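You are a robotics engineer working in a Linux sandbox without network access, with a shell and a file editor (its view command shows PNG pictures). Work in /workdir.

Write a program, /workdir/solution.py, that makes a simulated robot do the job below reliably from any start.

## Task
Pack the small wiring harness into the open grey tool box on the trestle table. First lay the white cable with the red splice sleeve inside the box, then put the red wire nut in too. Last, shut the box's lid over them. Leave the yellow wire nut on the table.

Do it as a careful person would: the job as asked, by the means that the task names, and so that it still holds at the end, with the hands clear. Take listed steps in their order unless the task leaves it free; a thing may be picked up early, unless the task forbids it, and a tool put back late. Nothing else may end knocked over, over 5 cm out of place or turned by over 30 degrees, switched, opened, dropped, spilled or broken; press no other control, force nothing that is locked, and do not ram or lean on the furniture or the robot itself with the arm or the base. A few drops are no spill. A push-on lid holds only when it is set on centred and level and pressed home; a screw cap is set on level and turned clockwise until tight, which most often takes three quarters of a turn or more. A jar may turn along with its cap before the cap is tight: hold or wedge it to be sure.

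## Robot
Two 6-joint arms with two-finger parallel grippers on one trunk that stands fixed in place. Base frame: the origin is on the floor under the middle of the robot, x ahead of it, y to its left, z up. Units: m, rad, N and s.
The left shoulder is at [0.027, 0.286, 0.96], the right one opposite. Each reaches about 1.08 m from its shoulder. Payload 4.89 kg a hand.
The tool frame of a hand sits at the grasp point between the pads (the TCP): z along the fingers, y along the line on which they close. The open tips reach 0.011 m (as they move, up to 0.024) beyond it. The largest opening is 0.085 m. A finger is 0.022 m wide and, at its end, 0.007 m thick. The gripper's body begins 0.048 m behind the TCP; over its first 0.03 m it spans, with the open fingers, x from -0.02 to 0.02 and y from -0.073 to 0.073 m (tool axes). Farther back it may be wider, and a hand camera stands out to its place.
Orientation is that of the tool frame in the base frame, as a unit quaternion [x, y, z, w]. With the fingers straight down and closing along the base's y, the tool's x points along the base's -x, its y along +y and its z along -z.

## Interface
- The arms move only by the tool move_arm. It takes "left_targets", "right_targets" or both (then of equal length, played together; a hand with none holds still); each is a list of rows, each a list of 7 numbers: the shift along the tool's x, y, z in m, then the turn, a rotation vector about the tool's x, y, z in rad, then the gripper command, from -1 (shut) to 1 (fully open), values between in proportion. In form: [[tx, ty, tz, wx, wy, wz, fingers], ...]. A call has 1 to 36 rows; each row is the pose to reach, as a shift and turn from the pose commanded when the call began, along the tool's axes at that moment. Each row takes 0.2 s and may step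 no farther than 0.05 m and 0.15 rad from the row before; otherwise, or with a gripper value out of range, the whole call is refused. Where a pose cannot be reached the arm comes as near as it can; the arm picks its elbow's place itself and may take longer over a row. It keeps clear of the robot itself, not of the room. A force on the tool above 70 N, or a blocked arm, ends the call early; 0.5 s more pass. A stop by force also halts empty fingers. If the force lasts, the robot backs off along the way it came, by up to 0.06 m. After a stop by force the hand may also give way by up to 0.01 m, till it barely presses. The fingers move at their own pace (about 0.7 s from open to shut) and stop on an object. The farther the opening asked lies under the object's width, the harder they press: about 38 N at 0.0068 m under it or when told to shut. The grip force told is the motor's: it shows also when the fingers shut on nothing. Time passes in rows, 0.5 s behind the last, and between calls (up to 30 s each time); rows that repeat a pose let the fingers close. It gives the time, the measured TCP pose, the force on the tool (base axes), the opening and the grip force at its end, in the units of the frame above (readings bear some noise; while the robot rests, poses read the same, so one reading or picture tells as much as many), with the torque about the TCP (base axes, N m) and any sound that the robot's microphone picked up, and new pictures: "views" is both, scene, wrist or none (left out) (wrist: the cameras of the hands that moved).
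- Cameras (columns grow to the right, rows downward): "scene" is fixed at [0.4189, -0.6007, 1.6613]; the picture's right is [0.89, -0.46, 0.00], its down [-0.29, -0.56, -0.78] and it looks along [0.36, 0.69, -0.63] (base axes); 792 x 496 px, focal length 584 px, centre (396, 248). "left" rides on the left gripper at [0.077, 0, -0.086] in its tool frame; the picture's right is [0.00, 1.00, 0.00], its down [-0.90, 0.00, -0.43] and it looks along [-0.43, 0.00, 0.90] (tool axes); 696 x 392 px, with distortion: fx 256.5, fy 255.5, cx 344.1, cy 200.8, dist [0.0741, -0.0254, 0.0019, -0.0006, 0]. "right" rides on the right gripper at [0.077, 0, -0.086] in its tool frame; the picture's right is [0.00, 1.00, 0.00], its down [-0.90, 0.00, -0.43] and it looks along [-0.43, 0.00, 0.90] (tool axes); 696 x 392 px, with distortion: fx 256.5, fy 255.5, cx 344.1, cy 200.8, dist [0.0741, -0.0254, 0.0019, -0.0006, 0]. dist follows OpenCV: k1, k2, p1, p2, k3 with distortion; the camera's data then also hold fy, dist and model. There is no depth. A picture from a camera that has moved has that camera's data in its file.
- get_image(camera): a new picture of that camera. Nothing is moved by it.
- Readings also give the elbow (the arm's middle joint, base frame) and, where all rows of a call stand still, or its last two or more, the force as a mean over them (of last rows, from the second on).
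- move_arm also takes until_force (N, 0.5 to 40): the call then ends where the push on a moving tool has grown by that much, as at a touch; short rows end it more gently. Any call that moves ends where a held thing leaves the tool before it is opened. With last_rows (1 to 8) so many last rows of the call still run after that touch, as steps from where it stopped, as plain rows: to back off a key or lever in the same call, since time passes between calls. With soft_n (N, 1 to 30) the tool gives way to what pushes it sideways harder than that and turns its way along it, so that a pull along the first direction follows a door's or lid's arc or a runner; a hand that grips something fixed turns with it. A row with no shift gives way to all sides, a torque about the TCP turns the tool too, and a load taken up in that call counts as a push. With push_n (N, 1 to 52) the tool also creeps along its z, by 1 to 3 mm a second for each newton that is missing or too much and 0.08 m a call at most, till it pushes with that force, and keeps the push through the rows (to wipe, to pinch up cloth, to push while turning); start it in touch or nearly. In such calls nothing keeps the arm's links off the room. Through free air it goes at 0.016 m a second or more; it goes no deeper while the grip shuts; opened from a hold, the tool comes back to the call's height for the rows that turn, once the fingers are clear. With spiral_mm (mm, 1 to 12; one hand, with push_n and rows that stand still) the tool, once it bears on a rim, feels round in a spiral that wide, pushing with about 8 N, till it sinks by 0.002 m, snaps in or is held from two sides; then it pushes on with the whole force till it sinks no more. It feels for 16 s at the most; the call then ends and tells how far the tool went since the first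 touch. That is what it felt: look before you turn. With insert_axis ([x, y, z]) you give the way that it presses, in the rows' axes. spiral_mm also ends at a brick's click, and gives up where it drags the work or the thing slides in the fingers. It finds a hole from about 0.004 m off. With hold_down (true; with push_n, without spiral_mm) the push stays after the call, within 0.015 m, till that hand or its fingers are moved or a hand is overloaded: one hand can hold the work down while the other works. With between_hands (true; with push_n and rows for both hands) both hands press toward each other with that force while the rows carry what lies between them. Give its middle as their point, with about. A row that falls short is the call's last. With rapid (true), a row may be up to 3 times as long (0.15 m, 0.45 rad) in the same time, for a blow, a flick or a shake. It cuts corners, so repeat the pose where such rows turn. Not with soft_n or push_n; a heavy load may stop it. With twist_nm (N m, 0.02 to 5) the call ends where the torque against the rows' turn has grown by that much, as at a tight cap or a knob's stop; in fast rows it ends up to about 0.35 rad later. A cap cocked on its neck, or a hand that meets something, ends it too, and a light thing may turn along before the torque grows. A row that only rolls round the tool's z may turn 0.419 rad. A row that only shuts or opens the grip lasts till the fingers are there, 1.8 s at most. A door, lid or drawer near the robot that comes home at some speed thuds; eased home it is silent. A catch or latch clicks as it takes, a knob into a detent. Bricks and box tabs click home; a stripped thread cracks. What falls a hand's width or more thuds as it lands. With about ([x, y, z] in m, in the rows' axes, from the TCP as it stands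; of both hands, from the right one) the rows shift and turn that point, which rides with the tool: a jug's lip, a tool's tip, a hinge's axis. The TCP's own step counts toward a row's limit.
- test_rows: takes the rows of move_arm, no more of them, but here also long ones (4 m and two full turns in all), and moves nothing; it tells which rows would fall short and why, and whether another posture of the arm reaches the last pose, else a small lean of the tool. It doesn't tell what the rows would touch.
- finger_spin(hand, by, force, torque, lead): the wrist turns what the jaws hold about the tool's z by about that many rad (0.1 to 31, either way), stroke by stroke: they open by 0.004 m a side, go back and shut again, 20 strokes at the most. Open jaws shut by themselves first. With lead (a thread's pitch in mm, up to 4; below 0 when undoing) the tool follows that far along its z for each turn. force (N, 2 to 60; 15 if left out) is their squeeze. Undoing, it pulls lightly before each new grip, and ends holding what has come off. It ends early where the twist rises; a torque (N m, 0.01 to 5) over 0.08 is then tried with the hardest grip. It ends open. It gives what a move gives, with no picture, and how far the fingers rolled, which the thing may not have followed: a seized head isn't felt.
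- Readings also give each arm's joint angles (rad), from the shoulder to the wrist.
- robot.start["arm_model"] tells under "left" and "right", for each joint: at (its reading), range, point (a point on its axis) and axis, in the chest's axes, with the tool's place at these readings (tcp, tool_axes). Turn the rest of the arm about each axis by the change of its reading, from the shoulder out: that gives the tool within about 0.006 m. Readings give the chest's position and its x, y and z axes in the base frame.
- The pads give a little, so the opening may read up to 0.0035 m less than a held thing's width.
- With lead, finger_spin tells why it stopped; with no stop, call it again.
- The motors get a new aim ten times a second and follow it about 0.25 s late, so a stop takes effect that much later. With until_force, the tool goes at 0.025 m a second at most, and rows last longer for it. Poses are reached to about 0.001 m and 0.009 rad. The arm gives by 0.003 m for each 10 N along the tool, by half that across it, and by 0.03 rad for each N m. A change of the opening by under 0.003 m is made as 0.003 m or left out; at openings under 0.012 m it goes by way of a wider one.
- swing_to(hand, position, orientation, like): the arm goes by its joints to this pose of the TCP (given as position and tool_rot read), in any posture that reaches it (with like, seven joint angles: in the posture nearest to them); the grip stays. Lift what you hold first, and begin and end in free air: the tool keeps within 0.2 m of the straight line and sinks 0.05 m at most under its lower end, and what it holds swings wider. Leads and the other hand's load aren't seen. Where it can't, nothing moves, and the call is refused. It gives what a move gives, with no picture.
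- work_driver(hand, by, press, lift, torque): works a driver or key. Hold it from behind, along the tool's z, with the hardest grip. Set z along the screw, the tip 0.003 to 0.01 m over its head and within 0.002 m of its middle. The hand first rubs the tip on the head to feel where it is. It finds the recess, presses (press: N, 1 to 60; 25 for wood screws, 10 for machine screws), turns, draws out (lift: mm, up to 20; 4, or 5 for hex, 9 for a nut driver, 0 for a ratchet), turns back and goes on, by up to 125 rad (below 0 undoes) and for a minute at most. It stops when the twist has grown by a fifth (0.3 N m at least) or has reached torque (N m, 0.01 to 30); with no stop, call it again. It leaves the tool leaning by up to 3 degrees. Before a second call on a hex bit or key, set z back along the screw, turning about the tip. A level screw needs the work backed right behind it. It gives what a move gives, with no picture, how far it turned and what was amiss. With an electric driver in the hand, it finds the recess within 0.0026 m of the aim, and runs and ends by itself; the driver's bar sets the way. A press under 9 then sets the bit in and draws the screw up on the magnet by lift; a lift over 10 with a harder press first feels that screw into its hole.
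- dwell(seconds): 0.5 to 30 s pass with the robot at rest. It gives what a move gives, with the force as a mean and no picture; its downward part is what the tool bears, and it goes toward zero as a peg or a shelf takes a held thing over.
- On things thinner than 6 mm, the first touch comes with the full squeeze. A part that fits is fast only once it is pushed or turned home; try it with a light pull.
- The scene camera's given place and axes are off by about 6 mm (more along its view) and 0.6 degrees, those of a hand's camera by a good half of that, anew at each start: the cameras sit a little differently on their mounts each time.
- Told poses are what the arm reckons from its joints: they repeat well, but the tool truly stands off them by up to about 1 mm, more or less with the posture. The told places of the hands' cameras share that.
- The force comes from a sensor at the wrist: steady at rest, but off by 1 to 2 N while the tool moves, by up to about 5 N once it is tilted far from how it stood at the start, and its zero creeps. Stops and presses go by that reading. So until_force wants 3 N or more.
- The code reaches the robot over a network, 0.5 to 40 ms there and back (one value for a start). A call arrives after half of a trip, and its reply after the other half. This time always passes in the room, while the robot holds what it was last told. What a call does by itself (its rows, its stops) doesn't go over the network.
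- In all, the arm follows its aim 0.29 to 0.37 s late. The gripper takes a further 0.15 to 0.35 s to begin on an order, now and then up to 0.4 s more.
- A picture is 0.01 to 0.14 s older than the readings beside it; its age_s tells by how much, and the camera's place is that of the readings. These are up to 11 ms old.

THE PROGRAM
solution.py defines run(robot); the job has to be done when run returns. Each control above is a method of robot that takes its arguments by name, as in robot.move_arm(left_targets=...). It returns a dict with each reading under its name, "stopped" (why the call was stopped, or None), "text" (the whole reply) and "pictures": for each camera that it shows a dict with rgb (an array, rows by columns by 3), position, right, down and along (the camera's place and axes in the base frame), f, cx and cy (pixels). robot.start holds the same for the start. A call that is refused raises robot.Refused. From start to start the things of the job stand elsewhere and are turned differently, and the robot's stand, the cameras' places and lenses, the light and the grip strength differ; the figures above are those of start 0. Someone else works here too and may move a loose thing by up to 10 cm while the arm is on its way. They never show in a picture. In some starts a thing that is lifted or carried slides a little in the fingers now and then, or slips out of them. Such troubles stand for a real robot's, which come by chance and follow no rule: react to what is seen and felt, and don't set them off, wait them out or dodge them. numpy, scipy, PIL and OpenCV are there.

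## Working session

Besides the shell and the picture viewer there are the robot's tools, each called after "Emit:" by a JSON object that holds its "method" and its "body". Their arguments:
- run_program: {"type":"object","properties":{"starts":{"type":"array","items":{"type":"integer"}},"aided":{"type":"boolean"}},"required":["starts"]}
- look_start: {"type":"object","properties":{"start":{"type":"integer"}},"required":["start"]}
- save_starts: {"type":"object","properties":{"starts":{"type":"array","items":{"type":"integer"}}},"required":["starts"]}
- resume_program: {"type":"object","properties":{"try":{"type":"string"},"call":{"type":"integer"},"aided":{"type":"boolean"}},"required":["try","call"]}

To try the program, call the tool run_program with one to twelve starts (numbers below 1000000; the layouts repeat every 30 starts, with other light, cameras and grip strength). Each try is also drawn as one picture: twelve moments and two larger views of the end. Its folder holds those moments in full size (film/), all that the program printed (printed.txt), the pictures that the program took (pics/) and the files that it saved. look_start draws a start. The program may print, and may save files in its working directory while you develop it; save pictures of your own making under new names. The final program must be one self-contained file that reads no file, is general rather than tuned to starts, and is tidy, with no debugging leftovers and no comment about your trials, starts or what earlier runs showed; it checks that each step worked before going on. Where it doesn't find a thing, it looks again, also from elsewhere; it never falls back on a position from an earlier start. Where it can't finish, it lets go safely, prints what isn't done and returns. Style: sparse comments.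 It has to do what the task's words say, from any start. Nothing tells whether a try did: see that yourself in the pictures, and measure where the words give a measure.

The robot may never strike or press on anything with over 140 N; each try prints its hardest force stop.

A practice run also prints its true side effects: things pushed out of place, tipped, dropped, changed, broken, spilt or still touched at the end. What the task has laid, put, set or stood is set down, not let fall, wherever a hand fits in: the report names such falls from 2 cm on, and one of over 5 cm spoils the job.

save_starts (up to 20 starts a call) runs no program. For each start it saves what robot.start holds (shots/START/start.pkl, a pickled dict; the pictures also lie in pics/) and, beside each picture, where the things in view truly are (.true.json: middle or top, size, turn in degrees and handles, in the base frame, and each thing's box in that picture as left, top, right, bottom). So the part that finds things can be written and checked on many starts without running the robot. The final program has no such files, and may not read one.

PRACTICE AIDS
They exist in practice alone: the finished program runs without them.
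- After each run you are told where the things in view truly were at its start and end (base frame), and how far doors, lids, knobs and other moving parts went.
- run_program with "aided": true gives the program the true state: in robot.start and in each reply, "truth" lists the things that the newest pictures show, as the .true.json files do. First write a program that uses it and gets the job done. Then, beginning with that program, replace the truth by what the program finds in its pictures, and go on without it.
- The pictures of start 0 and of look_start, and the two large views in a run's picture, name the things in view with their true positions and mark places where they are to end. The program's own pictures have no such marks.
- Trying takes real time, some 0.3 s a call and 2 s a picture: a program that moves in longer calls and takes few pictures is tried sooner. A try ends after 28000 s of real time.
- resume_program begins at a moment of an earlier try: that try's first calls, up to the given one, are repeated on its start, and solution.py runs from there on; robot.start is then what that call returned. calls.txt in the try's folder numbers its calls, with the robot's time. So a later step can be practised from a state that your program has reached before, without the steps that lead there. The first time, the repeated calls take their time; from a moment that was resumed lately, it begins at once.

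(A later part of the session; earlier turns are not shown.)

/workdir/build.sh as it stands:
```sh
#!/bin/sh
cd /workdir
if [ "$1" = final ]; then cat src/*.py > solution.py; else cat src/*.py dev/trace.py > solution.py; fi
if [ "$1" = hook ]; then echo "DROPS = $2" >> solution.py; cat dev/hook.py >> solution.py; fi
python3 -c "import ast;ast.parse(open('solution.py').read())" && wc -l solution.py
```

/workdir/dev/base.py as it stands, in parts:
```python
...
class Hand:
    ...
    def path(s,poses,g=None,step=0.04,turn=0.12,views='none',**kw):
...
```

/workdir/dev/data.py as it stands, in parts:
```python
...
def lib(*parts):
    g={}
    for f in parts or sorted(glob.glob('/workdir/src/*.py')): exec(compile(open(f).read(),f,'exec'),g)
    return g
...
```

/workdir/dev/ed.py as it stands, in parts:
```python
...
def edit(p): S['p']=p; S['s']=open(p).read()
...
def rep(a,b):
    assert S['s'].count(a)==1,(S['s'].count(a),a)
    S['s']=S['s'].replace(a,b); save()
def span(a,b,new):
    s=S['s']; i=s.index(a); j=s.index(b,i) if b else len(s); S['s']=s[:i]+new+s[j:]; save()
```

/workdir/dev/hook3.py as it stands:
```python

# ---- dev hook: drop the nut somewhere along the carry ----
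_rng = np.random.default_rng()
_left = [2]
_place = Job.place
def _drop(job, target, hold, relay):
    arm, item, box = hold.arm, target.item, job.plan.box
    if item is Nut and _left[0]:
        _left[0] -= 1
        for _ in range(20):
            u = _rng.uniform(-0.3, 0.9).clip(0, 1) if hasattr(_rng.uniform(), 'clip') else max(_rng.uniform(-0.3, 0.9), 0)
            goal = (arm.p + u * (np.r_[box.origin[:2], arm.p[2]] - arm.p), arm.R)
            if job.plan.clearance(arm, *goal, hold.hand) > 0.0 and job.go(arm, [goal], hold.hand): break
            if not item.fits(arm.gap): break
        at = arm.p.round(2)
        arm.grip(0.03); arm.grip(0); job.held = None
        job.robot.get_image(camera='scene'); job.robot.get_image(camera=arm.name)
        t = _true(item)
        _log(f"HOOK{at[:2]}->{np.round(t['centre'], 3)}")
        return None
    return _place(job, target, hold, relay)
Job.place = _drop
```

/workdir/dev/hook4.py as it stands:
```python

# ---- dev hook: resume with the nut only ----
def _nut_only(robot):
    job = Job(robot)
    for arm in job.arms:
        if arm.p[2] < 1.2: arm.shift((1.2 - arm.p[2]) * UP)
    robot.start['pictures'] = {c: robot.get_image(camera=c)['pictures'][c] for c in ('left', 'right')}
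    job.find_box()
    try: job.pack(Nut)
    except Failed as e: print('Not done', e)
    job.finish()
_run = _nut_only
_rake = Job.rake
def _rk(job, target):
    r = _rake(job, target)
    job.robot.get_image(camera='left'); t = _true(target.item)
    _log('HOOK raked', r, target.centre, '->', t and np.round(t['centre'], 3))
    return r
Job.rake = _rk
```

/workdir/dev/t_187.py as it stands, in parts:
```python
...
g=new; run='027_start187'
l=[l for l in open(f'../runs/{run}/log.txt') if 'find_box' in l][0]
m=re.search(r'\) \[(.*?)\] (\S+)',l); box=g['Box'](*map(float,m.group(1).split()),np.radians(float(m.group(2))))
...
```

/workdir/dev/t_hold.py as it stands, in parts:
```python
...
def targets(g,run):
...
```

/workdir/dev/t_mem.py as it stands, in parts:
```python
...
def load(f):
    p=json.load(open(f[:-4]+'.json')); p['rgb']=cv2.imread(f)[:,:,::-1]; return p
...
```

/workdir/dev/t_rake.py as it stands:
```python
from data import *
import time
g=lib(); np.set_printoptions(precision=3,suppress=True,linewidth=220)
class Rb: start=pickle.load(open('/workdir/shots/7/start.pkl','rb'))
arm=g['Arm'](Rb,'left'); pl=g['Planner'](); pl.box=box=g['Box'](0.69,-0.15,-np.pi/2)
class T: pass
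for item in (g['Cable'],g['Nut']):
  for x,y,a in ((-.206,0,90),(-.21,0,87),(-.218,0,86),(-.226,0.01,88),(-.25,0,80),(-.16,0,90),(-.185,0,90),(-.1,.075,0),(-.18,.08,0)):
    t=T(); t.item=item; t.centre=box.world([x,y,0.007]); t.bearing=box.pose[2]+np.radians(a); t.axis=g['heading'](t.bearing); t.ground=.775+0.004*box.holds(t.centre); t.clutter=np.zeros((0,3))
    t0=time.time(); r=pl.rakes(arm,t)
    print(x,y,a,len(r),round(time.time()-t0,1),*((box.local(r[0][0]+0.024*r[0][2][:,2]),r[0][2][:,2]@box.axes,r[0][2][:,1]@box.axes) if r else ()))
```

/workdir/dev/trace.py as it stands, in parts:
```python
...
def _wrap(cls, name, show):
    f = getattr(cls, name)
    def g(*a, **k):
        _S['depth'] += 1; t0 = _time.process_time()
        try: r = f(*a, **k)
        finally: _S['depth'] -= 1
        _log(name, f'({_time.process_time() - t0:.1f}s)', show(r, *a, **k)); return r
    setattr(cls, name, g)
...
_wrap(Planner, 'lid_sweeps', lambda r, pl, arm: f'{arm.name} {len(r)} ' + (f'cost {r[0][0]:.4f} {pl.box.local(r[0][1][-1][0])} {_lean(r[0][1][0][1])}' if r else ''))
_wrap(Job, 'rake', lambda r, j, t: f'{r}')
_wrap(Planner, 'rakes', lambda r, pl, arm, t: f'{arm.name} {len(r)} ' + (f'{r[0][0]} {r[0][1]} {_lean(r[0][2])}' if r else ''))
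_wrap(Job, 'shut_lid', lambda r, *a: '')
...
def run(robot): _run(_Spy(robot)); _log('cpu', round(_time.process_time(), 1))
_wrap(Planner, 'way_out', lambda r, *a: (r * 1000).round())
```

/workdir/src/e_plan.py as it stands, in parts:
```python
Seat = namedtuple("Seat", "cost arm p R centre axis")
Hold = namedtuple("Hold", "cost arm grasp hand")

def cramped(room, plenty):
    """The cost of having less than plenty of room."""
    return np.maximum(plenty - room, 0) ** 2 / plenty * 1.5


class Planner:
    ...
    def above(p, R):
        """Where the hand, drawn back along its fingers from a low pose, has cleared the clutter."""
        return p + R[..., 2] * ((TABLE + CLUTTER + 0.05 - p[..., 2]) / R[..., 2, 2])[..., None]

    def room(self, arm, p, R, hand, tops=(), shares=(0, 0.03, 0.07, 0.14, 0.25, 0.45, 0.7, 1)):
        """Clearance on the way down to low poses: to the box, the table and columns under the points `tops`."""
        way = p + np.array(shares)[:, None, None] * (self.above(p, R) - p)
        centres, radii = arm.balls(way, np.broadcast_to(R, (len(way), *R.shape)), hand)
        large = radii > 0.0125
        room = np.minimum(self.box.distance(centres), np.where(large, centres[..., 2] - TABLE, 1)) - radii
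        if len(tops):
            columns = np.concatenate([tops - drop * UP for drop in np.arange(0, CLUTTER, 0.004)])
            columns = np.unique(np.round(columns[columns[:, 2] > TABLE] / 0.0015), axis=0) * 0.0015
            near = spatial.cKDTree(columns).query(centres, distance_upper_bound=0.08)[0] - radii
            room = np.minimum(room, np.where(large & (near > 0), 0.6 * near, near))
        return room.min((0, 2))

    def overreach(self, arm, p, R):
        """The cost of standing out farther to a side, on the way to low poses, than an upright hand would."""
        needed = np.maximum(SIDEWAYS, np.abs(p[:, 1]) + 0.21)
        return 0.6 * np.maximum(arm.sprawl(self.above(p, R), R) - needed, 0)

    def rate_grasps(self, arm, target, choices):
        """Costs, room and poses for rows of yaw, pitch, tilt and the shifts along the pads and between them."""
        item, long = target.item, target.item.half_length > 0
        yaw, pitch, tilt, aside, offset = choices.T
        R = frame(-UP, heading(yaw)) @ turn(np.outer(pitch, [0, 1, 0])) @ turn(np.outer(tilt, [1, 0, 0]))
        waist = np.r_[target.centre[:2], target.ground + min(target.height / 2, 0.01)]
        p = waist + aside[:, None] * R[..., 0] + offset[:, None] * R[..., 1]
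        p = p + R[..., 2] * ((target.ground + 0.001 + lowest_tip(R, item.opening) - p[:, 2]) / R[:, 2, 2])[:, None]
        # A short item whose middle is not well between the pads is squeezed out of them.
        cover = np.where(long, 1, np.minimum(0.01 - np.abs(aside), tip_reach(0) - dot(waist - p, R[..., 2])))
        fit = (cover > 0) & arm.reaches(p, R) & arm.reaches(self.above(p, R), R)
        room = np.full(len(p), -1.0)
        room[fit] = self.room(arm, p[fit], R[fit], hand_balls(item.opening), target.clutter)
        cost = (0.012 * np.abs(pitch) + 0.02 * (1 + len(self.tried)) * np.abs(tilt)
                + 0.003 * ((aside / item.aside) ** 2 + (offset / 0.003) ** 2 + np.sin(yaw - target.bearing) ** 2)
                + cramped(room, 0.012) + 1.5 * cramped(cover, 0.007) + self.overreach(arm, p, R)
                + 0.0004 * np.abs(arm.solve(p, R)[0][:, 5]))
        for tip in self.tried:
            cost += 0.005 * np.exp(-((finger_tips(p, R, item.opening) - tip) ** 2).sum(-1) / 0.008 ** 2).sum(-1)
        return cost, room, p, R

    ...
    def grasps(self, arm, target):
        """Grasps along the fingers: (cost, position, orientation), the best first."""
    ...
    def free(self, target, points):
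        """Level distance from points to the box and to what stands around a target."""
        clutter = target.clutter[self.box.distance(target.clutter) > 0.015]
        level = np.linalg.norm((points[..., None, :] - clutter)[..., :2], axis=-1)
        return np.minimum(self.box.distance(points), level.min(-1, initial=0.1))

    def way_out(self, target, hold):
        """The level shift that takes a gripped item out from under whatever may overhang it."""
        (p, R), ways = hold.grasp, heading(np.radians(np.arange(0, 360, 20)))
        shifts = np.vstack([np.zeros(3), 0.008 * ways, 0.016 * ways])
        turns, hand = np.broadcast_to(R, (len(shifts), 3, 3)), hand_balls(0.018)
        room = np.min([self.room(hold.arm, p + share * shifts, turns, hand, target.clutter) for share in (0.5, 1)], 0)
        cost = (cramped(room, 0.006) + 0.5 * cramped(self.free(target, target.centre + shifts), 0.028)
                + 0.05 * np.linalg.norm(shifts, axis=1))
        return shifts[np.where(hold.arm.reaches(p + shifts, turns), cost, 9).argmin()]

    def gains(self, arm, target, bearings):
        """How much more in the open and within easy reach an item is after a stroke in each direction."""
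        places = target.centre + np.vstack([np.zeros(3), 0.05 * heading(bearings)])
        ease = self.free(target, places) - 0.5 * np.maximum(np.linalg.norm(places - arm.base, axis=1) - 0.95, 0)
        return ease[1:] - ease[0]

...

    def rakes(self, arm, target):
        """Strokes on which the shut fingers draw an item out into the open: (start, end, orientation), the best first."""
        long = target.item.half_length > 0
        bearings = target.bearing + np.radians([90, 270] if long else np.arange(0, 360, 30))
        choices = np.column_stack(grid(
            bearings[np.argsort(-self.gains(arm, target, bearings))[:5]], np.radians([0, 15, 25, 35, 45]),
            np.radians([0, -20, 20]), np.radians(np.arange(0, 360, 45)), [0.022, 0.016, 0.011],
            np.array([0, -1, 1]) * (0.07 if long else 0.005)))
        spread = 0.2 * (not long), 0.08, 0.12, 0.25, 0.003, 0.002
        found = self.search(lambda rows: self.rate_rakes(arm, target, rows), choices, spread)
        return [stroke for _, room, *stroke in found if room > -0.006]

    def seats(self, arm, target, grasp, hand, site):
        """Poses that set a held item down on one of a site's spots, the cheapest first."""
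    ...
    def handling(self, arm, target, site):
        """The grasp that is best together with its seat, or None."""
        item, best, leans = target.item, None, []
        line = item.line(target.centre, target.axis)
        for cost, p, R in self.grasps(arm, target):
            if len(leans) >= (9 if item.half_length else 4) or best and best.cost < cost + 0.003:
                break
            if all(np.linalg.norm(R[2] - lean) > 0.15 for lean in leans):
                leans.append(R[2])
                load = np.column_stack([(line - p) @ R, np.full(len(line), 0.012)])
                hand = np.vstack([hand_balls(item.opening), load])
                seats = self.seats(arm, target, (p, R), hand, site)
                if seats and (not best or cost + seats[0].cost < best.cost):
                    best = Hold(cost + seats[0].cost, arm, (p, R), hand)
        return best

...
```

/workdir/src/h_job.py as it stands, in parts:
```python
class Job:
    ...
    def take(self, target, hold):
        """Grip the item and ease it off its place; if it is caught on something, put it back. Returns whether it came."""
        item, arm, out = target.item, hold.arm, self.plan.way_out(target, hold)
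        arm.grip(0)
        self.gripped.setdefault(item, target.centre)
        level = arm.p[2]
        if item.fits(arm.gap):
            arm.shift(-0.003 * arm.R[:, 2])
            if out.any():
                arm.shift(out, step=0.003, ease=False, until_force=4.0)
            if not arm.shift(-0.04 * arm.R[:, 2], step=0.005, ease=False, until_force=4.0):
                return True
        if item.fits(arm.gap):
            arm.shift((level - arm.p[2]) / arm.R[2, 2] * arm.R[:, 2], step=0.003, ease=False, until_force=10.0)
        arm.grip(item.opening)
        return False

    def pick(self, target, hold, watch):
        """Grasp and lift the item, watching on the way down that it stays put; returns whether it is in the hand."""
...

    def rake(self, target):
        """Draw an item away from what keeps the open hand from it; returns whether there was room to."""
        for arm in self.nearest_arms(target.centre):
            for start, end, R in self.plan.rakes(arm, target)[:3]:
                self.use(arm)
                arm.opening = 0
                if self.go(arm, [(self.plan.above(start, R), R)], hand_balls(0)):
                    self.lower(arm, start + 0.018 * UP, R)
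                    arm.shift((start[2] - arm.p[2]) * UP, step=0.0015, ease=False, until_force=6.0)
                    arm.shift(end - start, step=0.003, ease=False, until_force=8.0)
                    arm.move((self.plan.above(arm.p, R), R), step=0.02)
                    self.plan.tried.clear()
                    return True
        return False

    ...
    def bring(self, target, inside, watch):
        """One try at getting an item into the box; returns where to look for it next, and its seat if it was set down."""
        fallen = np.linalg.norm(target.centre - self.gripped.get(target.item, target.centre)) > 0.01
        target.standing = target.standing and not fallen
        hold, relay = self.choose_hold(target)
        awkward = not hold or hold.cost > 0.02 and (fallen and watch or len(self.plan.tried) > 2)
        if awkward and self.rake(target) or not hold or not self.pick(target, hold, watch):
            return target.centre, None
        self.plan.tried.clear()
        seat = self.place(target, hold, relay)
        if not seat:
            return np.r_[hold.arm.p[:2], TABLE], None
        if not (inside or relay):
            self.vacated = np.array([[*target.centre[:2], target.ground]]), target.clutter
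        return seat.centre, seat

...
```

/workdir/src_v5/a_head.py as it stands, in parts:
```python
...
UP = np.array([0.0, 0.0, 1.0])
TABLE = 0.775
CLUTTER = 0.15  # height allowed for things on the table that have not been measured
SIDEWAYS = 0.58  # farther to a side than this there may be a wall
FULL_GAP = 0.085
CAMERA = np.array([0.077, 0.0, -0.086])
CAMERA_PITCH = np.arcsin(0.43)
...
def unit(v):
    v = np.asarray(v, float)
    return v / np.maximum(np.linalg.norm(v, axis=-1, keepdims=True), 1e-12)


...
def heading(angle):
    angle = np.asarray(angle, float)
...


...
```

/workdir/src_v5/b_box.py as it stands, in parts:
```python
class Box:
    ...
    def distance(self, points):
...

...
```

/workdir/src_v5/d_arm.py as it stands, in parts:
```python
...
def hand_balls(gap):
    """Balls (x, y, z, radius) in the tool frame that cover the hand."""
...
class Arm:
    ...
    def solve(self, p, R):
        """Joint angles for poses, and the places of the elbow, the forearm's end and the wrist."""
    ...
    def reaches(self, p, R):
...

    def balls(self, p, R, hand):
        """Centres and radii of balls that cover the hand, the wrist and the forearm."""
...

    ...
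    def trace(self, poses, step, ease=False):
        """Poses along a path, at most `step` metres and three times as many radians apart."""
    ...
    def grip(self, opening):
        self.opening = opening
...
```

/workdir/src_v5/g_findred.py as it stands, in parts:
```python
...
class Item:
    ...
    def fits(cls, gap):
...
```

View /workdir/view/a.png

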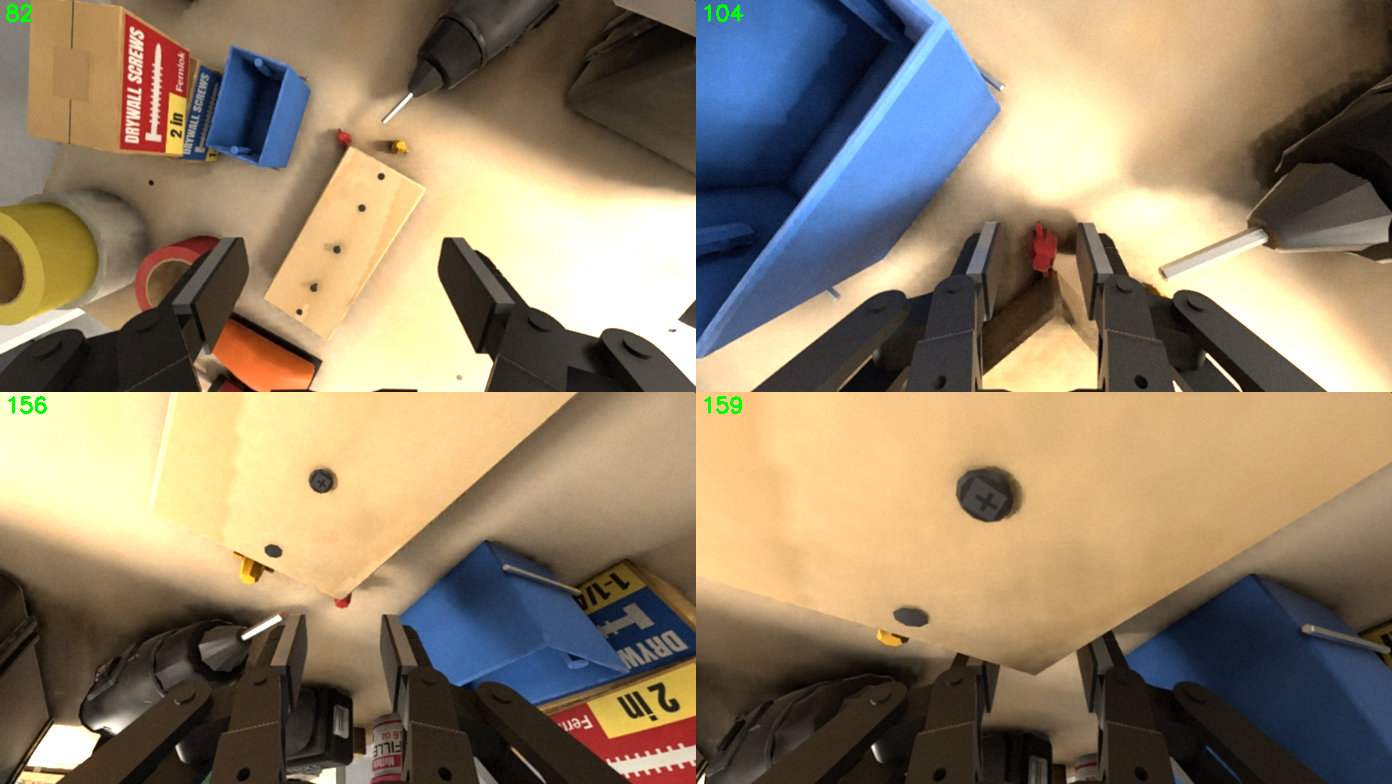

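```bash
cd /workdir && python3 - <<'EOF'
import sys; sys.path.insert(0,'dev')
from ed import *
edit('src/e_plan.py')
rep('Hold = namedtuple("Hold", "cost arm grasp hand")','Hold = namedtuple("Hold", "cost arm grasp hand awkward")')
span("        way = p + np.array(shares)[:, None, None]","    def overreach(self, arm, p, R):",'''        columns = np.concatenate([np.reshape(tops, (-1, 3)) - drop * UP for drop in np.arange(0, CLUTTER, 0.004)])
        columns = spatial.cKDTree(np.unique(np.round(columns[columns[:, 2] > TABLE] / 0.0015), axis=0) * 0.0015)
        low, radii = arm.balls(p, R, hand)
        large, rooms = radii > 0.0125, []
        for share in shares:
            centres = arm.balls(p + share * (self.above(p, R) - p), R, hand)[0] if share else low
            room = np.minimum(self.box.distance(centres), np.where(large, centres[..., 2] - TABLE, 1)) - radii
            near = columns.query(centres, distance_upper_bound=0.08)[0] - radii
            rooms.append(np.minimum(room, np.where(large & (near > 0), 0.6 * near, near)).min(-1))
        return np.min(rooms, 0)

''')
rep('''        room = np.full(len(p), -1.0)
        room[fit] = self.room(arm, p[fit], R[fit], hand_balls(item.opening), target.clutter)
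''','''        room, closed = np.full((2, len(p)), -1.0)
        room[fit] = self.room(arm, p[fit], R[fit], hand_balls(item.opening), target.clutter)
        closed[fit] = self.room(arm, p[fit], R[fit], hand_balls(GRIP_GAP), target.clutter, shares=[0])
''')
rep('''                + cramped(room, 0.012) + 1.5 * cramped(cover, 0.007) + self.overreach(arm, p, R)
                + 0.0004 * np.abs(arm.solve(p, R)[0][:, 5]))
''','''                + cramped(room, 0.012) + cramped(closed, 0.005) + 1.5 * cramped(cover, 0.007)
                + self.overreach(arm, p, R) + 0.0004 * np.abs(arm.solve(p, R)[0][:, 5]))
''')
span("    def way_out(self, target, hold):","    def gains(self, arm, target, bearings):",'''    def way_out(self, target, hold):
        """The level shift that takes a gripped item out from under whatever may overhang it, and the lift after it."""
        arm, (p, R), ways = hold.arm, hold.grasp, heading(np.radians(np.arange(0, 360, 20)))
        shifts = np.vstack([np.zeros(3), 0.008 * ways, 0.016 * ways])
        turns, hand = np.broadcast_to(R, (len(shifts), 3, 3)), hand_balls(GRIP_GAP)
        room = np.min([self.room(arm, p + share * shifts, turns, hand, target.clutter) for share in (0.5, 1)], 0)
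        cost = (cramped(room, 0.006) + 0.5 * cramped(self.free(target, target.centre + shifts), 0.028)
                + 0.05 * np.linalg.norm(shifts, axis=1))
        shift = shifts[np.where(arm.reaches(p + shifts, turns), cost, 9).argmin()]
        raised = p + shift + 0.04 * UP
        straight_up = arm.reaches(raised, R) and self.room(arm, raised, R, hand) > 0.008
        return shift, 0.04 * (UP if straight_up else -R[:, 2])

''')
rep("    def rakes(self, arm, target):","    def rakes(self, arm, target, least_room):")
rep("if room > -0.006]","if room > least_room]")
rep("best = Hold(cost + seats[0].cost, arm, (p, R), hand)","best = Hold(cost + seats[0].cost, arm, (p, R), hand, cost > 0.02)")
edit('src/a_head.py')
rep("FULL_GAP = 0.085\n","FULL_GAP, GRIP_GAP = 0.085, 0.016\n")
edit('src/h_job.py')
rep("item, arm, out = target.item, hold.arm, self.plan.way_out(target, hold)","item, arm, (out, lift) = target.item, hold.arm, self.plan.way_out(target, hold)")
span("        level = arm.p[2]\n","        arm.grip(item.opening)\n        return False",'''        level, force = arm.p[2], min(4.0 + len(self.plan.tried), 10.0)
        if item.fits(arm.gap):
            arm.shift(0.003 * unit(lift))
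            if out.any():
                arm.shift(out, step=0.003, ease=False, until_force=force)
            if not arm.shift(lift, step=0.005, ease=False, until_force=force):
                return True
        if item.fits(arm.gap):
            arm.shift((level - arm.p[2]) / lift[2] * lift, step=0.003, ease=False, until_force=10.0)
''')
rep("    def rake(self, target):","    def rake(self, target, least_room):")
rep("self.plan.rakes(arm, target)[:3]","self.plan.rakes(arm, target, least_room)[:3]")
rep('''        awkward = not hold or hold.cost > 0.02 and (fallen and watch or len(self.plan.tried) > 2)
        if awkward and self.rake(target) or not hold or not self.pick(target, hold, watch):
            return target.centre, None
''','''        if not hold:
            self.rake(target, -0.006)
            return target.centre, None
        awkward = hold.awkward and (fallen and watch or len(self.plan.tried) > 2)
        if awkward and self.rake(target, 0.001) or not self.pick(target, hold, watch):
            return target.centre, None
''')
edit('dev/trace.py')
rep("_wrap(Job, 'rake', lambda r, j, t: f'{r}')","_wrap(Job, 'rake', lambda r, j, *a: f'{r}')")
rep("_wrap(Planner, 'rakes', lambda r, pl, arm, t:","_wrap(Planner, 'rakes', lambda r, pl, arm, *a:")
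rep("lambda r, *a: (r * 1000).round())","lambda r, *a: (np.ravel(r) * 1000).round())")
edit('dev/hook4.py')
rep("def _rk(job, target):\n    r = _rake(job, target)","def _rk(job, target, least):\n    r = _rake(job, target, least)")
EOF
cat > dev/t_closed.py <<'EOF'
from t_hold import *
import resource
old=lib(*sorted(glob.glob('/workdir/src_v5/*.py')))
for run in sys.argv[1:]:
    class Rb: start=pickle.load(open(f'/workdir/shots/{int(run.split("start")[1])%30}/start.pkl','rb'))
    for k,(n,box,t) in enumerate(targets(new,run)):
        if k>0: break
        out=f'{run[4:]} {t.centre[:2]}'
        for g in (old,new):
            pl=g['Planner'](); pl.box=box; t0=time.time(); arm=g['Arm'](Rb,'left'); G=pl.grasps(arm,t); dt=time.time()-t0
            if not G: out+=' | none'; continue
            c,p,R=G[0]; rm=lambda gap,**k: 1e3*pl.room(arm,p[None],R[None],g['hand_balls'](gap),t.clutter,**k)[0]
            out+=f' | c{c*1e3:.0f} open {rm(.036):.1f} closed {rm(.016,shares=[0]):.1f} z{R[:2,2].round(2)} y{R[:,1].round(2)} {dt:.1f}s'
        if G: o,l=pl.way_out(t,g['Hold'](0,arm,(p,R),None,0)); out+=f' out {(o[:2]*1e3).round()} up {l[2]>0.03999}'
        print(out,flush=True)
EOF
cd dev && python3 t_closed.py 040_start195 $(ls -d ../runs/03[12]_start* | sed 's/..\/runs\///' | grep -v 281 | head -15)
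```

```text
start195 [1.01  0.127] | c14 open 4.1 closed -2.1 z[ 0.27 -0.19] y[0.64 0.77 0.03] 1.7s | c25 open 4.2 closed 1.0 z[ 0.3  -0.12] y[0.68 0.72 0.12] 2.2s out [ -8. -14.] up True
start246 [0.997 0.284] | c7 open 7.0 closed 9.7 z[ 0.14 -0.12] y[ 0.48  0.88 -0.04] 4.0s | c7 open 7.0 closed 9.7 z[ 0.14 -0.12] y[ 0.48  0.88 -0.04] 4.9s out [0. 0.] up True
start247 [0.976 0.231] | c5 open 9.7 closed 9.5 z[ 0.13 -0.01] y[ 0.    1.   -0.01] 2.4s | c5 open 9.7 closed 9.5 z[ 0.13 -0.01] y[ 0.    1.   -0.01] 3.0s out [0. 0.] up True
start249 [0.835 0.198] | c1 open 10.3 closed 10.0 z[0.01 0.  ] y[-0.3   0.95  0.  ] 1.3s | c1 open 10.3 closed 10.0 z[0.01 0.  ] y[-0.3   0.95  0.  ] 1.6s out [0. 0.] up True
start250 [0.823 0.176] | c4 open 10.6 closed 10.6 z[-0.01 -0.12] y[ 0.95 -0.32  0.03] 5.5s | c4 open 10.6 closed 10.6 z[-0.01 -0.12] y[ 0.95 -0.32  0.03] 6.6s out [0. 0.] up True
start252 [0.969 0.183] | c5 open 9.8 closed 6.2 z[ 0.14 -0.05] y[ 0.31  0.95 -0.01] 3.4s | c5 open 9.9 closed 6.4 z[ 0.14 -0.03] y[0.28 0.96 0.01] 4.1s out [8. 0.] up True
start253 [0.879 0.079] | c1 open 11.8 closed 14.1 z[ 0.02 -0.  ] y[0.78 0.63 0.02] 3.1s | c1 open 11.8 closed 14.1 z[ 0.02 -0.  ] y[0.78 0.63 0.02] 3.7s out [0. 0.] up True
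start341 [0.943 0.12 ] | c27 open 0.9 closed -3.2 z[ 0.12 -0.05] y[ 0.03  1.   -0.04] 3.2s | c44 open 1.1 closed -0.4 z[ 0.07 -0.21] y[-0.12  0.97 -0.21] 3.8s out [15.  5.] up False
start254 [0.886 0.254] | c6 open 6.2 closed 6.0 z[0.05 0.05] y[-0.01  1.    0.05] 1.1s | c6 open 7.4 closed 7.5 z[0.16 0.01] y[-0.    1.    0.01] 1.4s out [-8.  0.] up True
start255 [1.01  0.128] | c11 open 5.2 closed -1.1 z[ 0.26 -0.22] y[ 0.65  0.76 -0.  ] 1.7s | c16 open 4.1 closed 2.3 z[ 0.29 -0.18] y[ 0.48  0.88 -0.02] 2.1s out [ 1. -8.] up False
start256 [0.953 0.206] | c14 open 3.4 closed 3.3 z[ 0.1  -0.05] y[-0.34 -0.94  0.01] 2.4s | c13 open 4.1 closed 3.9 z[ 0.08 -0.07] y[ 0.34  0.94 -0.04] 3.1s out [ 6. -5.] up True
start257 [0.974 0.116] | c3 open 9.7 closed 8.9 z[ 0.18 -0.06] y[ 0.31  0.95 -0.  ] 3.7s | c3 open 9.7 closed 8.9 z[ 0.18 -0.06] y[ 0.31  0.95 -0.  ] 4.2s out [0. 0.] up False
start258 [0.888 0.21 ] | c9 open 6.3 closed 6.2 z[0.07 0.02] y[0.01 1.   0.02] 1.2s | c9 open 5.5 closed 5.4 z[0.06 0.  ] y[0. 1. 0.] 1.5s out [-12.  10.] up True
start259 [0.822 0.208] | c3 open 10.7 closed 12.0 z[0.09 0.01] y[0.99 0.12 0.09] 1.2s | c3 open 10.7 closed 12.0 z[0.09 0.01] y[0.99 0.12 0.09] 1.4s out [0. 0.] up True
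start262 [0.964 0.166] | c8 open 7.6 closed 6.0 z[ 0.12 -0.08] y[ 0.31  0.95 -0.03] 2.2s | c8 open 7.0 closed 5.5 z[ 0.13 -0.05] y[ 0.29  0.96 -0.01] 3.0s out [0. 0.] up True
start263 [1.039 0.304] | c5 open 10.3 closed 11.2 z[ 0.29 -0.04] y[ 0.12  0.99 -0.  ] 1.8s | c5 open 10.3 closed 11.2 z[ 0.29 -0.04] y[ 0.12  0.99 -0.  ] 2.3s out [0. 0.] up True
```

```bash
cd /workdir && python3 - <<'EOF'
import sys; sys.path.insert(0,'dev')
from ed import *
edit('src/e_plan.py')
span("        raised = p + shift + 0.04 * UP\n","    def gains(self, arm, target, bearings):",'''        for upright in (1, 0.7, 0.4, 0):
            lift = 0.04 * unit(upright * UP - (1 - upright) * R[:, 2])
            if arm.reaches(p + shift + lift, R) and self.room(arm, p + shift + lift, R, hand) > 0.008:
                break
        return shift, lift

''')
EOF
cd dev && sed -i 's/up {l\[2\]>0.03999}/lift {(l*1e3).round()}/' t_closed.py && python3 t_closed.py 032_start255 031_start255 2>/dev/null | cut -c90- ; sed -i 's/pl.rakes(arm,t)/pl.rakes(arm,t,-0.006)/' t_286.py t_rake.py; echo "import resource; print(resource.getrusage(0).ru_maxrss//1024,'MB')" >> t_286.py; python3 t_286.py | tail -3; python3 t_rake.py | cut -c1-120; cd .. && ./build.sh
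```

```text
s | c16 open 4.1 closed 2.3 z[ 0.29 -0.18] y[ 0.48  0.88 -0.02] 1.9s out [ 1. -8.] lift [-3.  2. 40.]
190 [1.059 0.183 0.782] False 2.8s grasp cost 141 room -11.5 [ 0.737  0.075 -0.671] [-0.102  0.995  0.   ]
     7.4s rake cost 2 room 0.0 tip [17. -6. -1.] stroke [-57.  -5.   0.] [ 0.543 -0.025 -0.839] [ 0.836 -0.078  0.544]
2862 MB
-0.206 0 90 0 0.5
-0.21 0 87 447 0.4 [-0.205 -0.074  0.007] [ 0.642  0.002 -0.767] [-0.765  0.072 -0.64 ]
-0.218 0 86 905 0.5 [-0.208 -0.007  0.007] [ 0.621 -0.056 -0.782] [-0.784 -0.007 -0.621]
-0.226 0.01 88 1144 0.7 [-0.211  0.009  0.006] [ 0.588 -0.03  -0.808] [-0.808 -0.001 -0.589]
-0.25 0 80 1310 0.6 [-0.226 -0.003  0.006] [ 0.281 -0.042 -0.959] [-0.582  0.787 -0.205]
-0.16 0 90 635 0.5 [-0.18  0.    0.01] [-0.321  0.008 -0.947] [ 0.055  0.998 -0.01 ]
-0.185 0 90 0 0.7
-0.1 0.075 0 97 0.7 [-0.101  0.091  0.012] [-0.025  0.512 -0.859] [ 0.526 -0.723 -0.447]
-0.18 0.08 0 0 0.4
-0.206 0 90 531 0.6 [-0.21   0.017  0.008] [ 0.447  0.1   -0.889] [0.019 0.992 0.121]
-0.21 0 87 716 0.8 [-0.21   0.02   0.007] [ 0.446 -0.096 -0.89 ] [ 0.106  0.993 -0.054]
-0.218 0 86 1372 1.5 [-0.207 -0.002  0.006] [ 0.637 -0.033 -0.77 ] [-0.769  0.041 -0.638]
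-0.226 0.01 88 2122 1.9 [-0.209  0.011  0.007] [ 0.604 -0.005 -0.797] [-0.796 -0.042 -0.604]
-0.25 0 80 2891 1.8 [-0.225 -0.001  0.006] [ 0.27   0.031 -0.962] [-0.572  0.809 -0.134]
-0.16 0 90 674 1.2 [-0.179 -0.007  0.01 ] [-0.357 -0.087 -0.93 ] [-0.208  0.978 -0.012]
-0.185 0 90 194 0.7 [-0.186 -0.019  0.012] [-0.495  0.066 -0.866] [-0.257 -0.963  0.074]
-0.1 0.075 0 569 1.6 [-0.113  0.086  0.012] [ 0.068  0.505 -0.86 ] [ 0.601 -0.709 -0.369]
-0.18 0.08 0 14 1.4 [-0.188  0.09   0.015] [-0.543  0.484 -0.686] [ 0.727  0.68  -0.095]
1411 solution.py
```

Emit:
{"method": "run_program", "body": {"starts": [195,315,345,341,251,286,297,316], "aided": false}}

```text
start 195: the program ran to its end; ended at 261 s after 101 calls; force stops 0; side effects: none; picture: runs/041_start195/film.png
truly, at the start (base frame, m): sleeved cable splice middle [0.754, 0.307, 0.78], turned -92.0 degrees; tool box middle [0.74, -0.2, 0.836], turned -90.0 degrees; wire nut middle [1.008, 0.127, 0.788], turned 148.0 degrees; tool box lid middle [0.915, -0.2, 0.992], turned to 105.0 degrees (shut 0.0, open 105.0)
truly, at the end (base frame, m): sleeved cable splice middle [0.744, -0.128, 0.784], turned -121.0 degrees; tool box middle [0.739, -0.2, 0.836], turned -90.0 degrees; wire nut middle [0.743, -0.25, 0.792], turned 93.0 degrees; tool box lid middle [0.738, -0.2, 0.942], turned to -0.0 degrees (shut 0.0, open 105.0)
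truly, parts that move: tool box lid turns from 0 (shut) to 105 (open) degrees: 105 at the start, -0 to 105 on the way, -0 at the end; screw gun chuck turns from 0 (shut) to 360 (open) degrees: -0 at the start, -0 to -0 on the way, -0 at the end; third cleat screw slides from 0 (shut) to 16 (open) mm: -0 at the start, -0 to -0 on the way, -0 at the end; first cleat screw slides from 0 (shut) to 10 (open) mm: 0 at the start, 0 to 0 on the way, 0 at the end; second cleat screw slides from 0 (shut) to 10 (open) mm: 0 at the start, 0 to 0 on the way, 0 at the end; pack six release button turns from 0 (shut) to 12 (open) degrees: -0 at the start, -0 to -0 on the way, -0 at the end; table charger switch turns from 0 (shut) to 52 (open) degrees: -0 at the start, -0 to -0 on the way, -0 at the end; screw gun direction switch slides from 0 (shut) to 8 (open) mm: 0 at the start, 0 to 0 on the way, 0 at the end

start 315: the program ran to its end; ended at 261 s after 101 calls; force stops 0; side effects: none; picture: runs/041_start315/film.png
truly, at the start (base frame, m): sleeved cable splice middle [0.754, 0.307, 0.78], turned -92.0 degrees; tool box middle [0.74, -0.2, 0.836], turned -90.0 degrees; wire nut middle [1.008, 0.127, 0.788], turned 148.0 degrees; tool box lid middle [0.915, -0.2, 0.992], turned to 105.0 degrees (shut 0.0, open 105.0)
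truly, at the end (base frame, m): sleeved cable splice middle [0.742, -0.125, 0.784], turned -120.0 degrees; tool box middle [0.74, -0.2, 0.836], turned -90.0 degrees; wire nut middle [0.729, -0.251, 0.792], turned 69.0 degrees; tool box lid middle [0.739, -0.2, 0.942], turned to -0.0 degrees (shut 0.0, open 105.0)
truly, parts that move: tool box lid turns from 0 (shut) to 105 (open) degrees: 105 at the start, -0 to 105 on the way, -0 at the end; screw gun chuck turns from 0 (shut) to 360 (open) degrees: -0 at the start, -0 to -0 on the way, -0 at the end; screw gun direction switch slides from 0 (shut) to 8 (open) mm: 0 at the start, 0 to 0 on the way, 0 at the end; screw gun trigger slides from 0 (shut) to 8 (open) mm: -0 at the start, -0 to -0 on the way, -0 at the end; third cleat screw slides from 0 (shut) to 16 (open) mm: -0 at the start, -0 to -0 on the way, -0 at the end; second cleat screw slides from 0 (shut) to 10 (open) mm: 0 at the start, 0 to 0 on the way, 0 at the end; pack five release button turns from 0 (shut) to 12 (open) degrees: -0 at the start, -0 to -0 on the way, -0 at the end; first cleat screw slides from 0 (shut) to 10 (open) mm: 0 at the start, 0 to 0 on the way, 0 at the end

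start 345: the program ran to its end; ended at 399 s after 169 calls; force stops 0; side effects: none; picture: runs/041_start345/film.png
truly, at the start (base frame, m): sleeved cable splice middle [0.754, 0.307, 0.78], turned -92.0 degrees; tool box middle [0.74, -0.2, 0.836], turned -90.0 degrees; wire nut middle [1.008, 0.127, 0.788], turned 148.0 degrees; tool box lid middle [0.915, -0.2, 0.992], turned to 105.0 degrees (shut 0.0, open 105.0)
truly, at the end (base frame, m): sleeved cable splice middle [0.741, -0.124, 0.784], turned 60.0 degrees; tool box middle [0.739, -0.2, 0.836], turned -90.0 degrees; wire nut middle [0.74, -0.249, 0.792], turned 102.0 degrees; tool box lid middle [0.738, -0.2, 0.942], turned to -0.0 degrees (shut 0.0, open 105.0)
truly, parts that move: tool box lid turns from 0 (shut) to 105 (open) degrees: 105 at the start, -0 to 105 on the way, -0 at the end; screw gun chuck turns from 0 (shut) to 360 (open) degrees: -0 at the start, -0 to -0 on the way, -0 at the end; screw gun direction switch slides from 0 (shut) to 8 (open) mm: 0 at the start, 0 to 0 on the way, 0 at the end; third cleat screw slides from 0 (shut) to 16 (open) mm: -0 at the start, -0 to -0 on the way, -0 at the end; screw gun trigger slides from 0 (shut) to 8 (open) mm: -0 at the start, -0 to -0 on the way, -0 at the end; first cleat screw slides from 0 (shut) to 10 (open) mm: 0 at the start, 0 to 0 on the way, 0 at the end; second cleat screw slides from 0 (shut) to 10 (open) mm: 0 at the start, 0 to 0 on the way, 0 at the end; pack five release button turns from 0 (shut) to 12 (open) degrees: -0 at the start, -0 to -0 on the way, -0 at the end

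start 341: the program ran to its end; ended at 224 s after 84 calls; force stops 0; side effects: none; picture: runs/041_start341/film.png
truly, at the start (base frame, m): sleeved cable splice middle [0.696, 0.166, 0.78], turned -104.0 degrees; tool box middle [0.69, -0.15, 0.836], turned -90.0 degrees; wire nut middle [0.942, 0.12, 0.788], turned 63.0 degrees; tool box lid middle [0.865, -0.15, 0.992], turned to 105.0 degrees (shut 0.0, open 105.0)
truly, at the end (base frame, m): sleeved cable splice middle [0.69, -0.1, 0.784], turned -120.0 degrees; tool box middle [0.69, -0.15, 0.836], turned -90.0 degrees; wire nut middle [0.701, -0.201, 0.792], turned -35.0 degrees; tool box lid middle [0.689, -0.15, 0.942], turned to -0.0 degrees (shut 0.0, open 105.0)
truly, parts that move: tool box lid turns from 0 (shut) to 105 (open) degrees: 105 at the start, -0 to 105 on the way, -0 at the end; screw gun chuck turns from 0 (shut) to 360 (open) degrees: -0 at the start, -0 to -0 on the way, -0 at the end; screw gun direction switch slides from 0 (shut) to 8 (open) mm: 0 at the start, 0 to 0 on the way, 0 at the end; screw gun trigger slides from 0 (shut) to 8 (open) mm: -0 at the start, -0 to -0 on the way, -0 at the end; pack five release button turns from 0 (shut) to 12 (open) degrees: -0 at the start, -0 to -0 on the way, -0 at the end; third cleat screw slides from 0 (shut) to 16 (open) mm: -0 at the start, -0 to -0 on the way, -0 at the end; second cleat screw slides from 0 (shut) to 10 (open) mm: 0 at the start, 0 to 0 on the way, 0 at the end; first cleat screw slides from 0 (shut) to 10 (open) mm: 0 at the start, 0 to 0 on the way, 0 at the end

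start 251: the program ran to its end; ended at 229 s after 88 calls; force stops 0; side effects: none; picture: runs/041_start251/film.png
truly, at the start (base frame, m): sleeved cable splice middle [0.696, 0.166, 0.78], turned -104.0 degrees; tool box middle [0.69, -0.15, 0.836], turned -90.0 degrees; wire nut middle [0.942, 0.12, 0.788], turned 63.0 degrees; tool box lid middle [0.865, -0.15, 0.992], turned to 105.0 degrees (shut 0.0, open 105.0)
truly, at the end (base frame, m): sleeved cable splice middle [0.688, -0.098, 0.784], turned -120.0 degrees; tool box middle [0.69, -0.15, 0.836], turned -90.0 degrees; wire nut middle [0.687, -0.215, 0.792], turned -81.0 degrees; tool box lid middle [0.689, -0.15, 0.942], turned to -0.0 degrees (shut 0.0, open 105.0)
truly, parts that move: tool box lid turns from 0 (shut) to 105 (open) degrees: 105 at the start, -0 to 105 on the way, -0 at the end; screw gun chuck turns from 0 (shut) to 360 (open) degrees: -0 at the start, -0 to -0 on the way, -0 at the end; screw gun direction switch slides from 0 (shut) to 8 (open) mm: 0 at the start, 0 to 0 on the way, 0 at the end; screw gun trigger slides from 0 (shut) to 8 (open) mm: -0 at the start, -0 to -0 on the way, -0 at the end; pack five release button turns from 0 (shut) to 12 (open) degrees: -0 at the start, -0 to -0 on the way, -0 at the end; third cleat screw slides from 0 (shut) to 16 (open) mm: -0 at the start, -0 to -0 on the way, -0 at the end; second cleat screw slides from 0 (shut) to 10 (open) mm: 0 at the start, 0 to 0 on the way, 0 at the end; first cleat screw slides from 0 (shut) to 10 (open) mm: 0 at the start, 0 to 0 on the way, 0 at the end

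start 286: the program ran to its end; ended at 225 s after 84 calls; force stops 0; side effects: none; picture: runs/041_start286/film.png
truly, at the start (base frame, m): sleeved cable splice middle [0.679, 0.226, 0.78], turned 143.0 degrees; tool box middle [0.69, -0.1, 0.836], turned -90.0 degrees; wire nut middle [0.952, 0.205, 0.788], turned -23.0 degrees; tool box lid middle [0.865, -0.1, 0.992], turned to 105.0 degrees (shut 0.0, open 105.0)
truly, at the end (base frame, m): sleeved cable splice middle [0.69, -0.018, 0.784], turned 90.0 degrees; tool box middle [0.69, -0.1, 0.836], turned -90.0 degrees; wire nut middle [0.691, -0.143, 0.792], turned -88.0 degrees; tool box lid middle [0.689, -0.1, 0.942], turned to -0.0 degrees (shut 0.0, open 105.0)
truly, parts that move: tool box lid turns from 0 (shut) to 105 (open) degrees: 105 at the start, -0 to 105 on the way, -0 at the end; screw gun chuck turns from 0 (shut) to 360 (open) degrees: -0 at the start, -0 to -0 on the way, -0 at the end; screw gun direction switch slides from 0 (shut) to 8 (open) mm: 0 at the start, 0 to 0 on the way, 0 at the end; screw gun trigger slides from 0 (shut) to 8 (open) mm: -0 at the start, -0 to -0 on the way, -0 at the end; pack five release button turns from 0 (shut) to 12 (open) degrees: -0 at the start, -0 to -0 on the way, -0 at the end; third cleat screw slides from 0 (shut) to 16 (open) mm: -0 at the start, -0 to -0 on the way, -0 at the end; second cleat screw slides from 0 (shut) to 10 (open) mm: 0 at the start, 0 to 0 on the way, 0 at the end; table charger switch turns from 0 (shut) to 52 (open) degrees: -0 at the start, -0 to -0 on the way, -0 at the end

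start 297: the program ran to its end; ended at 258 s after 103 calls; force stops 0; side effects: none; picture: runs/041_start297/film.png
truly, at the start (base frame, m): sleeved cable splice middle [0.692, 0.15, 0.78], turned -117.0 degrees; tool box middle [0.692, -0.284, 0.836], turned 88.0 degrees; wire nut middle [0.97, 0.379, 0.788], turned 41.0 degrees; tool box lid middle [0.517, -0.278, 0.992], turned to 105.0 degrees (shut 0.0, open 105.0)
truly, at the end (base frame, m): sleeved cable splice middle [0.661, -0.26, 0.784], turned -107.0 degrees; tool box middle [0.692, -0.284, 0.836], turned 88.0 degrees; wire nut middle [0.688, -0.267, 0.792], turned -22.0 degrees; tool box lid middle [0.693, -0.284, 0.942], turned to -0.0 degrees (shut 0.0, open 105.0)
truly, parts that move: tool box lid turns from 0 (shut) to 105 (open) degrees: 105 at the start, -0 to 105 on the way, -0 at the end; screw gun chuck turns from 0 (shut) to 360 (open) degrees: -0 at the start, -0 to -0 on the way, -0 at the end; screw gun direction switch slides from 0 (shut) to 8 (open) mm: 0 at the start, 0 to 0 on the way, 0 at the end; screw gun trigger slides from 0 (shut) to 8 (open) mm: -0 at the start, -0 to -0 on the way, -0 at the end; third cleat screw slides from 0 (shut) to 16 (open) mm: -0 at the start, -0 to -0 on the way, -0 at the end; second cleat screw slides from 0 (shut) to 10 (open) mm: 0 at the start, 0 to 0 on the way, 0 at the end; first cleat screw slides from 0 (shut) to 10 (open) mm: 0 at the start, 0 to 0 on the way, 0 at the end; pack five release button turns from 0 (shut) to 12 (open) degrees: -0 at the start, -0 to -0 on the way, -0 at the end

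start 316: the program ran to its end; ended at 228 s after 85 calls; force stops 0; side effects: none; picture: runs/041_start316/film.png
truly, at the start (base frame, m): sleeved cable splice middle [0.679, 0.226, 0.78], turned 143.0 degrees; tool box middle [0.69, -0.1, 0.836], turned -90.0 degrees; wire nut middle [0.952, 0.205, 0.788], turned -23.0 degrees; tool box lid middle [0.865, -0.1, 0.992], turned to 105.0 degrees (shut 0.0, open 105.0)
truly, at the end (base frame, m): sleeved cable splice middle [0.688, -0.042, 0.784], turned 120.0 degrees; tool box middle [0.689, -0.1, 0.836], turned -90.0 degrees; wire nut middle [0.688, -0.166, 0.792], turned -62.0 degrees; tool box lid middle [0.688, -0.1, 0.942], turned to -0.0 degrees (shut 0.0, open 105.0)
truly, parts that move: tool box lid turns from 0 (shut) to 105 (open) degrees: 105 at the start, -0 to 105 on the way, -0 at the end; screw gun chuck turns from 0 (shut) to 360 (open) degrees: -0 at the start, -0 to -0 on the way, -0 at the end; screw gun direction switch slides from 0 (shut) to 8 (open) mm: 0 at the start, 0 to 0 on the way, 0 at the end; screw gun trigger slides from 0 (shut) to 8 (open) mm: -0 at the start, -0 to -0 on the way, -0 at the end; pack five release button turns from 0 (shut) to 12 (open) degrees: -0 at the start, -0 to -0 on the way, -0 at the end; first cleat screw slides from 0 (shut) to 10 (open) mm: 0 at the start, 0 to 0 on the way, 0 at the end; second cleat screw slides from 0 (shut) to 10 (open) mm: 0 at the start, 0 to 0 on the way, 0 at the end; table charger switch turns from 0 (shut) to 52 (open) degrees: -0 at the start, -0 to -0 on the way, -0 at the end
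```

```bash
cd /workdir && python3 - <<'EOF'
import sys; sys.path.insert(0,'dev')
from ed import *
edit('src/e_plan.py')
rep('''        level = np.linalg.norm((points[..., None, :] - clutter)[..., :2], axis=-1)
        return np.minimum(self.box.distance(points), level.min(-1, initial=0.1))
''','''        level = spatial.cKDTree(clutter[:, :2]).query(points[..., :2])[0]
        return np.minimum(self.box.distance(points), np.minimum(level, 0.1))
''')
EOF
(cd dev && python3 t_286.py | tail -3; python3 t_rake.py | cut -c1-100 | sed -n '2p;8p;13p'); grep -v "look_at\|handling.*right" runs/041_start345/log.txt | cut -c1-190 | awk '/pack.*cable/{f=1} f' | sed -n '5,22p'
```

```text
190 [1.059 0.183 0.782] False 2.5s grasp cost 141 room -11.5 [ 0.737  0.075 -0.671] [-0.102  0.995  0.   ]
     4.5s rake cost 2 room 0.0 tip [17. -6. -1.] stroke [-57.  -5.   0.] [ 0.543 -0.025 -0.839] [ 0.836 -0.078  0.544]
279 MB
-0.21 0 87 447 0.5 [-0.205 -0.074  0.007] [ 0.642  0.002 -0.767] [-0.765  0.072 -0.64 ]
-0.1 0.075 0 97 0.6 [-0.101  0.091  0.012] [-0.025  0.512 -0.859] [ 0.526 -0.723 -0.447]
-0.226 0.01 88 2122 1.6 [-0.209  0.011  0.007] [ 0.604 -0.005 -0.797] [-0.796 -0.042 -0.604]
[ 216.7]      shows_in (0.0s) False
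[ 220.1]    pick (0.1s) False left gap 0.0365
[ 241.3]    measure (1.1s) the red wire nut [1.0079 0.1251 0.7827] r 1.00 yaw 137 ground 0.775 miss 1.0 pts 4173
[ 241.3]    handling (1.8s) left [1.0056 0.1274 0.8038] z [ 0.27 -0.18 -0.95] y [ 0.41  0.91 -0.06] cost 26.3
[ 259.1]      way_out (0.2s) [ 0.  0.  0. -3.  2. 40.]
[ 261.5]      grip 0 -> 0.0157 [1.0059 0.1276 0.8038]
[ 264.5]      . left {'until_force': 4.0} [1.0039 0.1294 0.8321] F [ 0.5  1.4 -0.4] gap 0.0157 stopped in row 8 (left hand): the force on the tool changed by as much as was asked; the c []
[ 269.5]      grip 0.036 -> 0.036 [1.0061 0.1281 0.8036]
[ 272.8]    pick (0.2s) False left gap 0.036
[ 294.1]    measure (1.1s) the red wire nut [1.0077 0.1246 0.7828] r 1.00 yaw 135 ground 0.775 miss 1.0 pts 4029
[ 294.1]    handling (1.8s) left [1.0047 0.1255 0.8031] z [ 0.27 -0.2  -0.94] y [0.65 0.76 0.03] cost 31.9
[ 312.5]      way_out (0.2s) [-1. -8.  0. -3.  2. 40.]
[ 315.0]      grip 0 -> 0.0157 [1.0045 0.1254 0.8033]
[ 322.4]    pick (0.2s) True left gap 0.0157
[ 327.2]    box_moved (1.0s) False [ 0.7405 -0.2003] 269.9
[ 340.2]      grip 0.036 -> 0.036 [ 0.74   -0.2476  0.8055]
[ 343.4]    set_down (0.0s) True local [ 0.0472 -0.0009  0.0323] z [ 0.02 -0.34 -0.94] y [1.   0.07 0.  ] cost 3.1
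[ 343.4]  pack (12.2s) the red wire nut [0.051  0.0023 0.026 ]
```

```bash
cd /workdir && cp -r src src_v6 && ./build.sh && cat dev/hook3.py >> solution.py
```

```text
1411 solution.py
```

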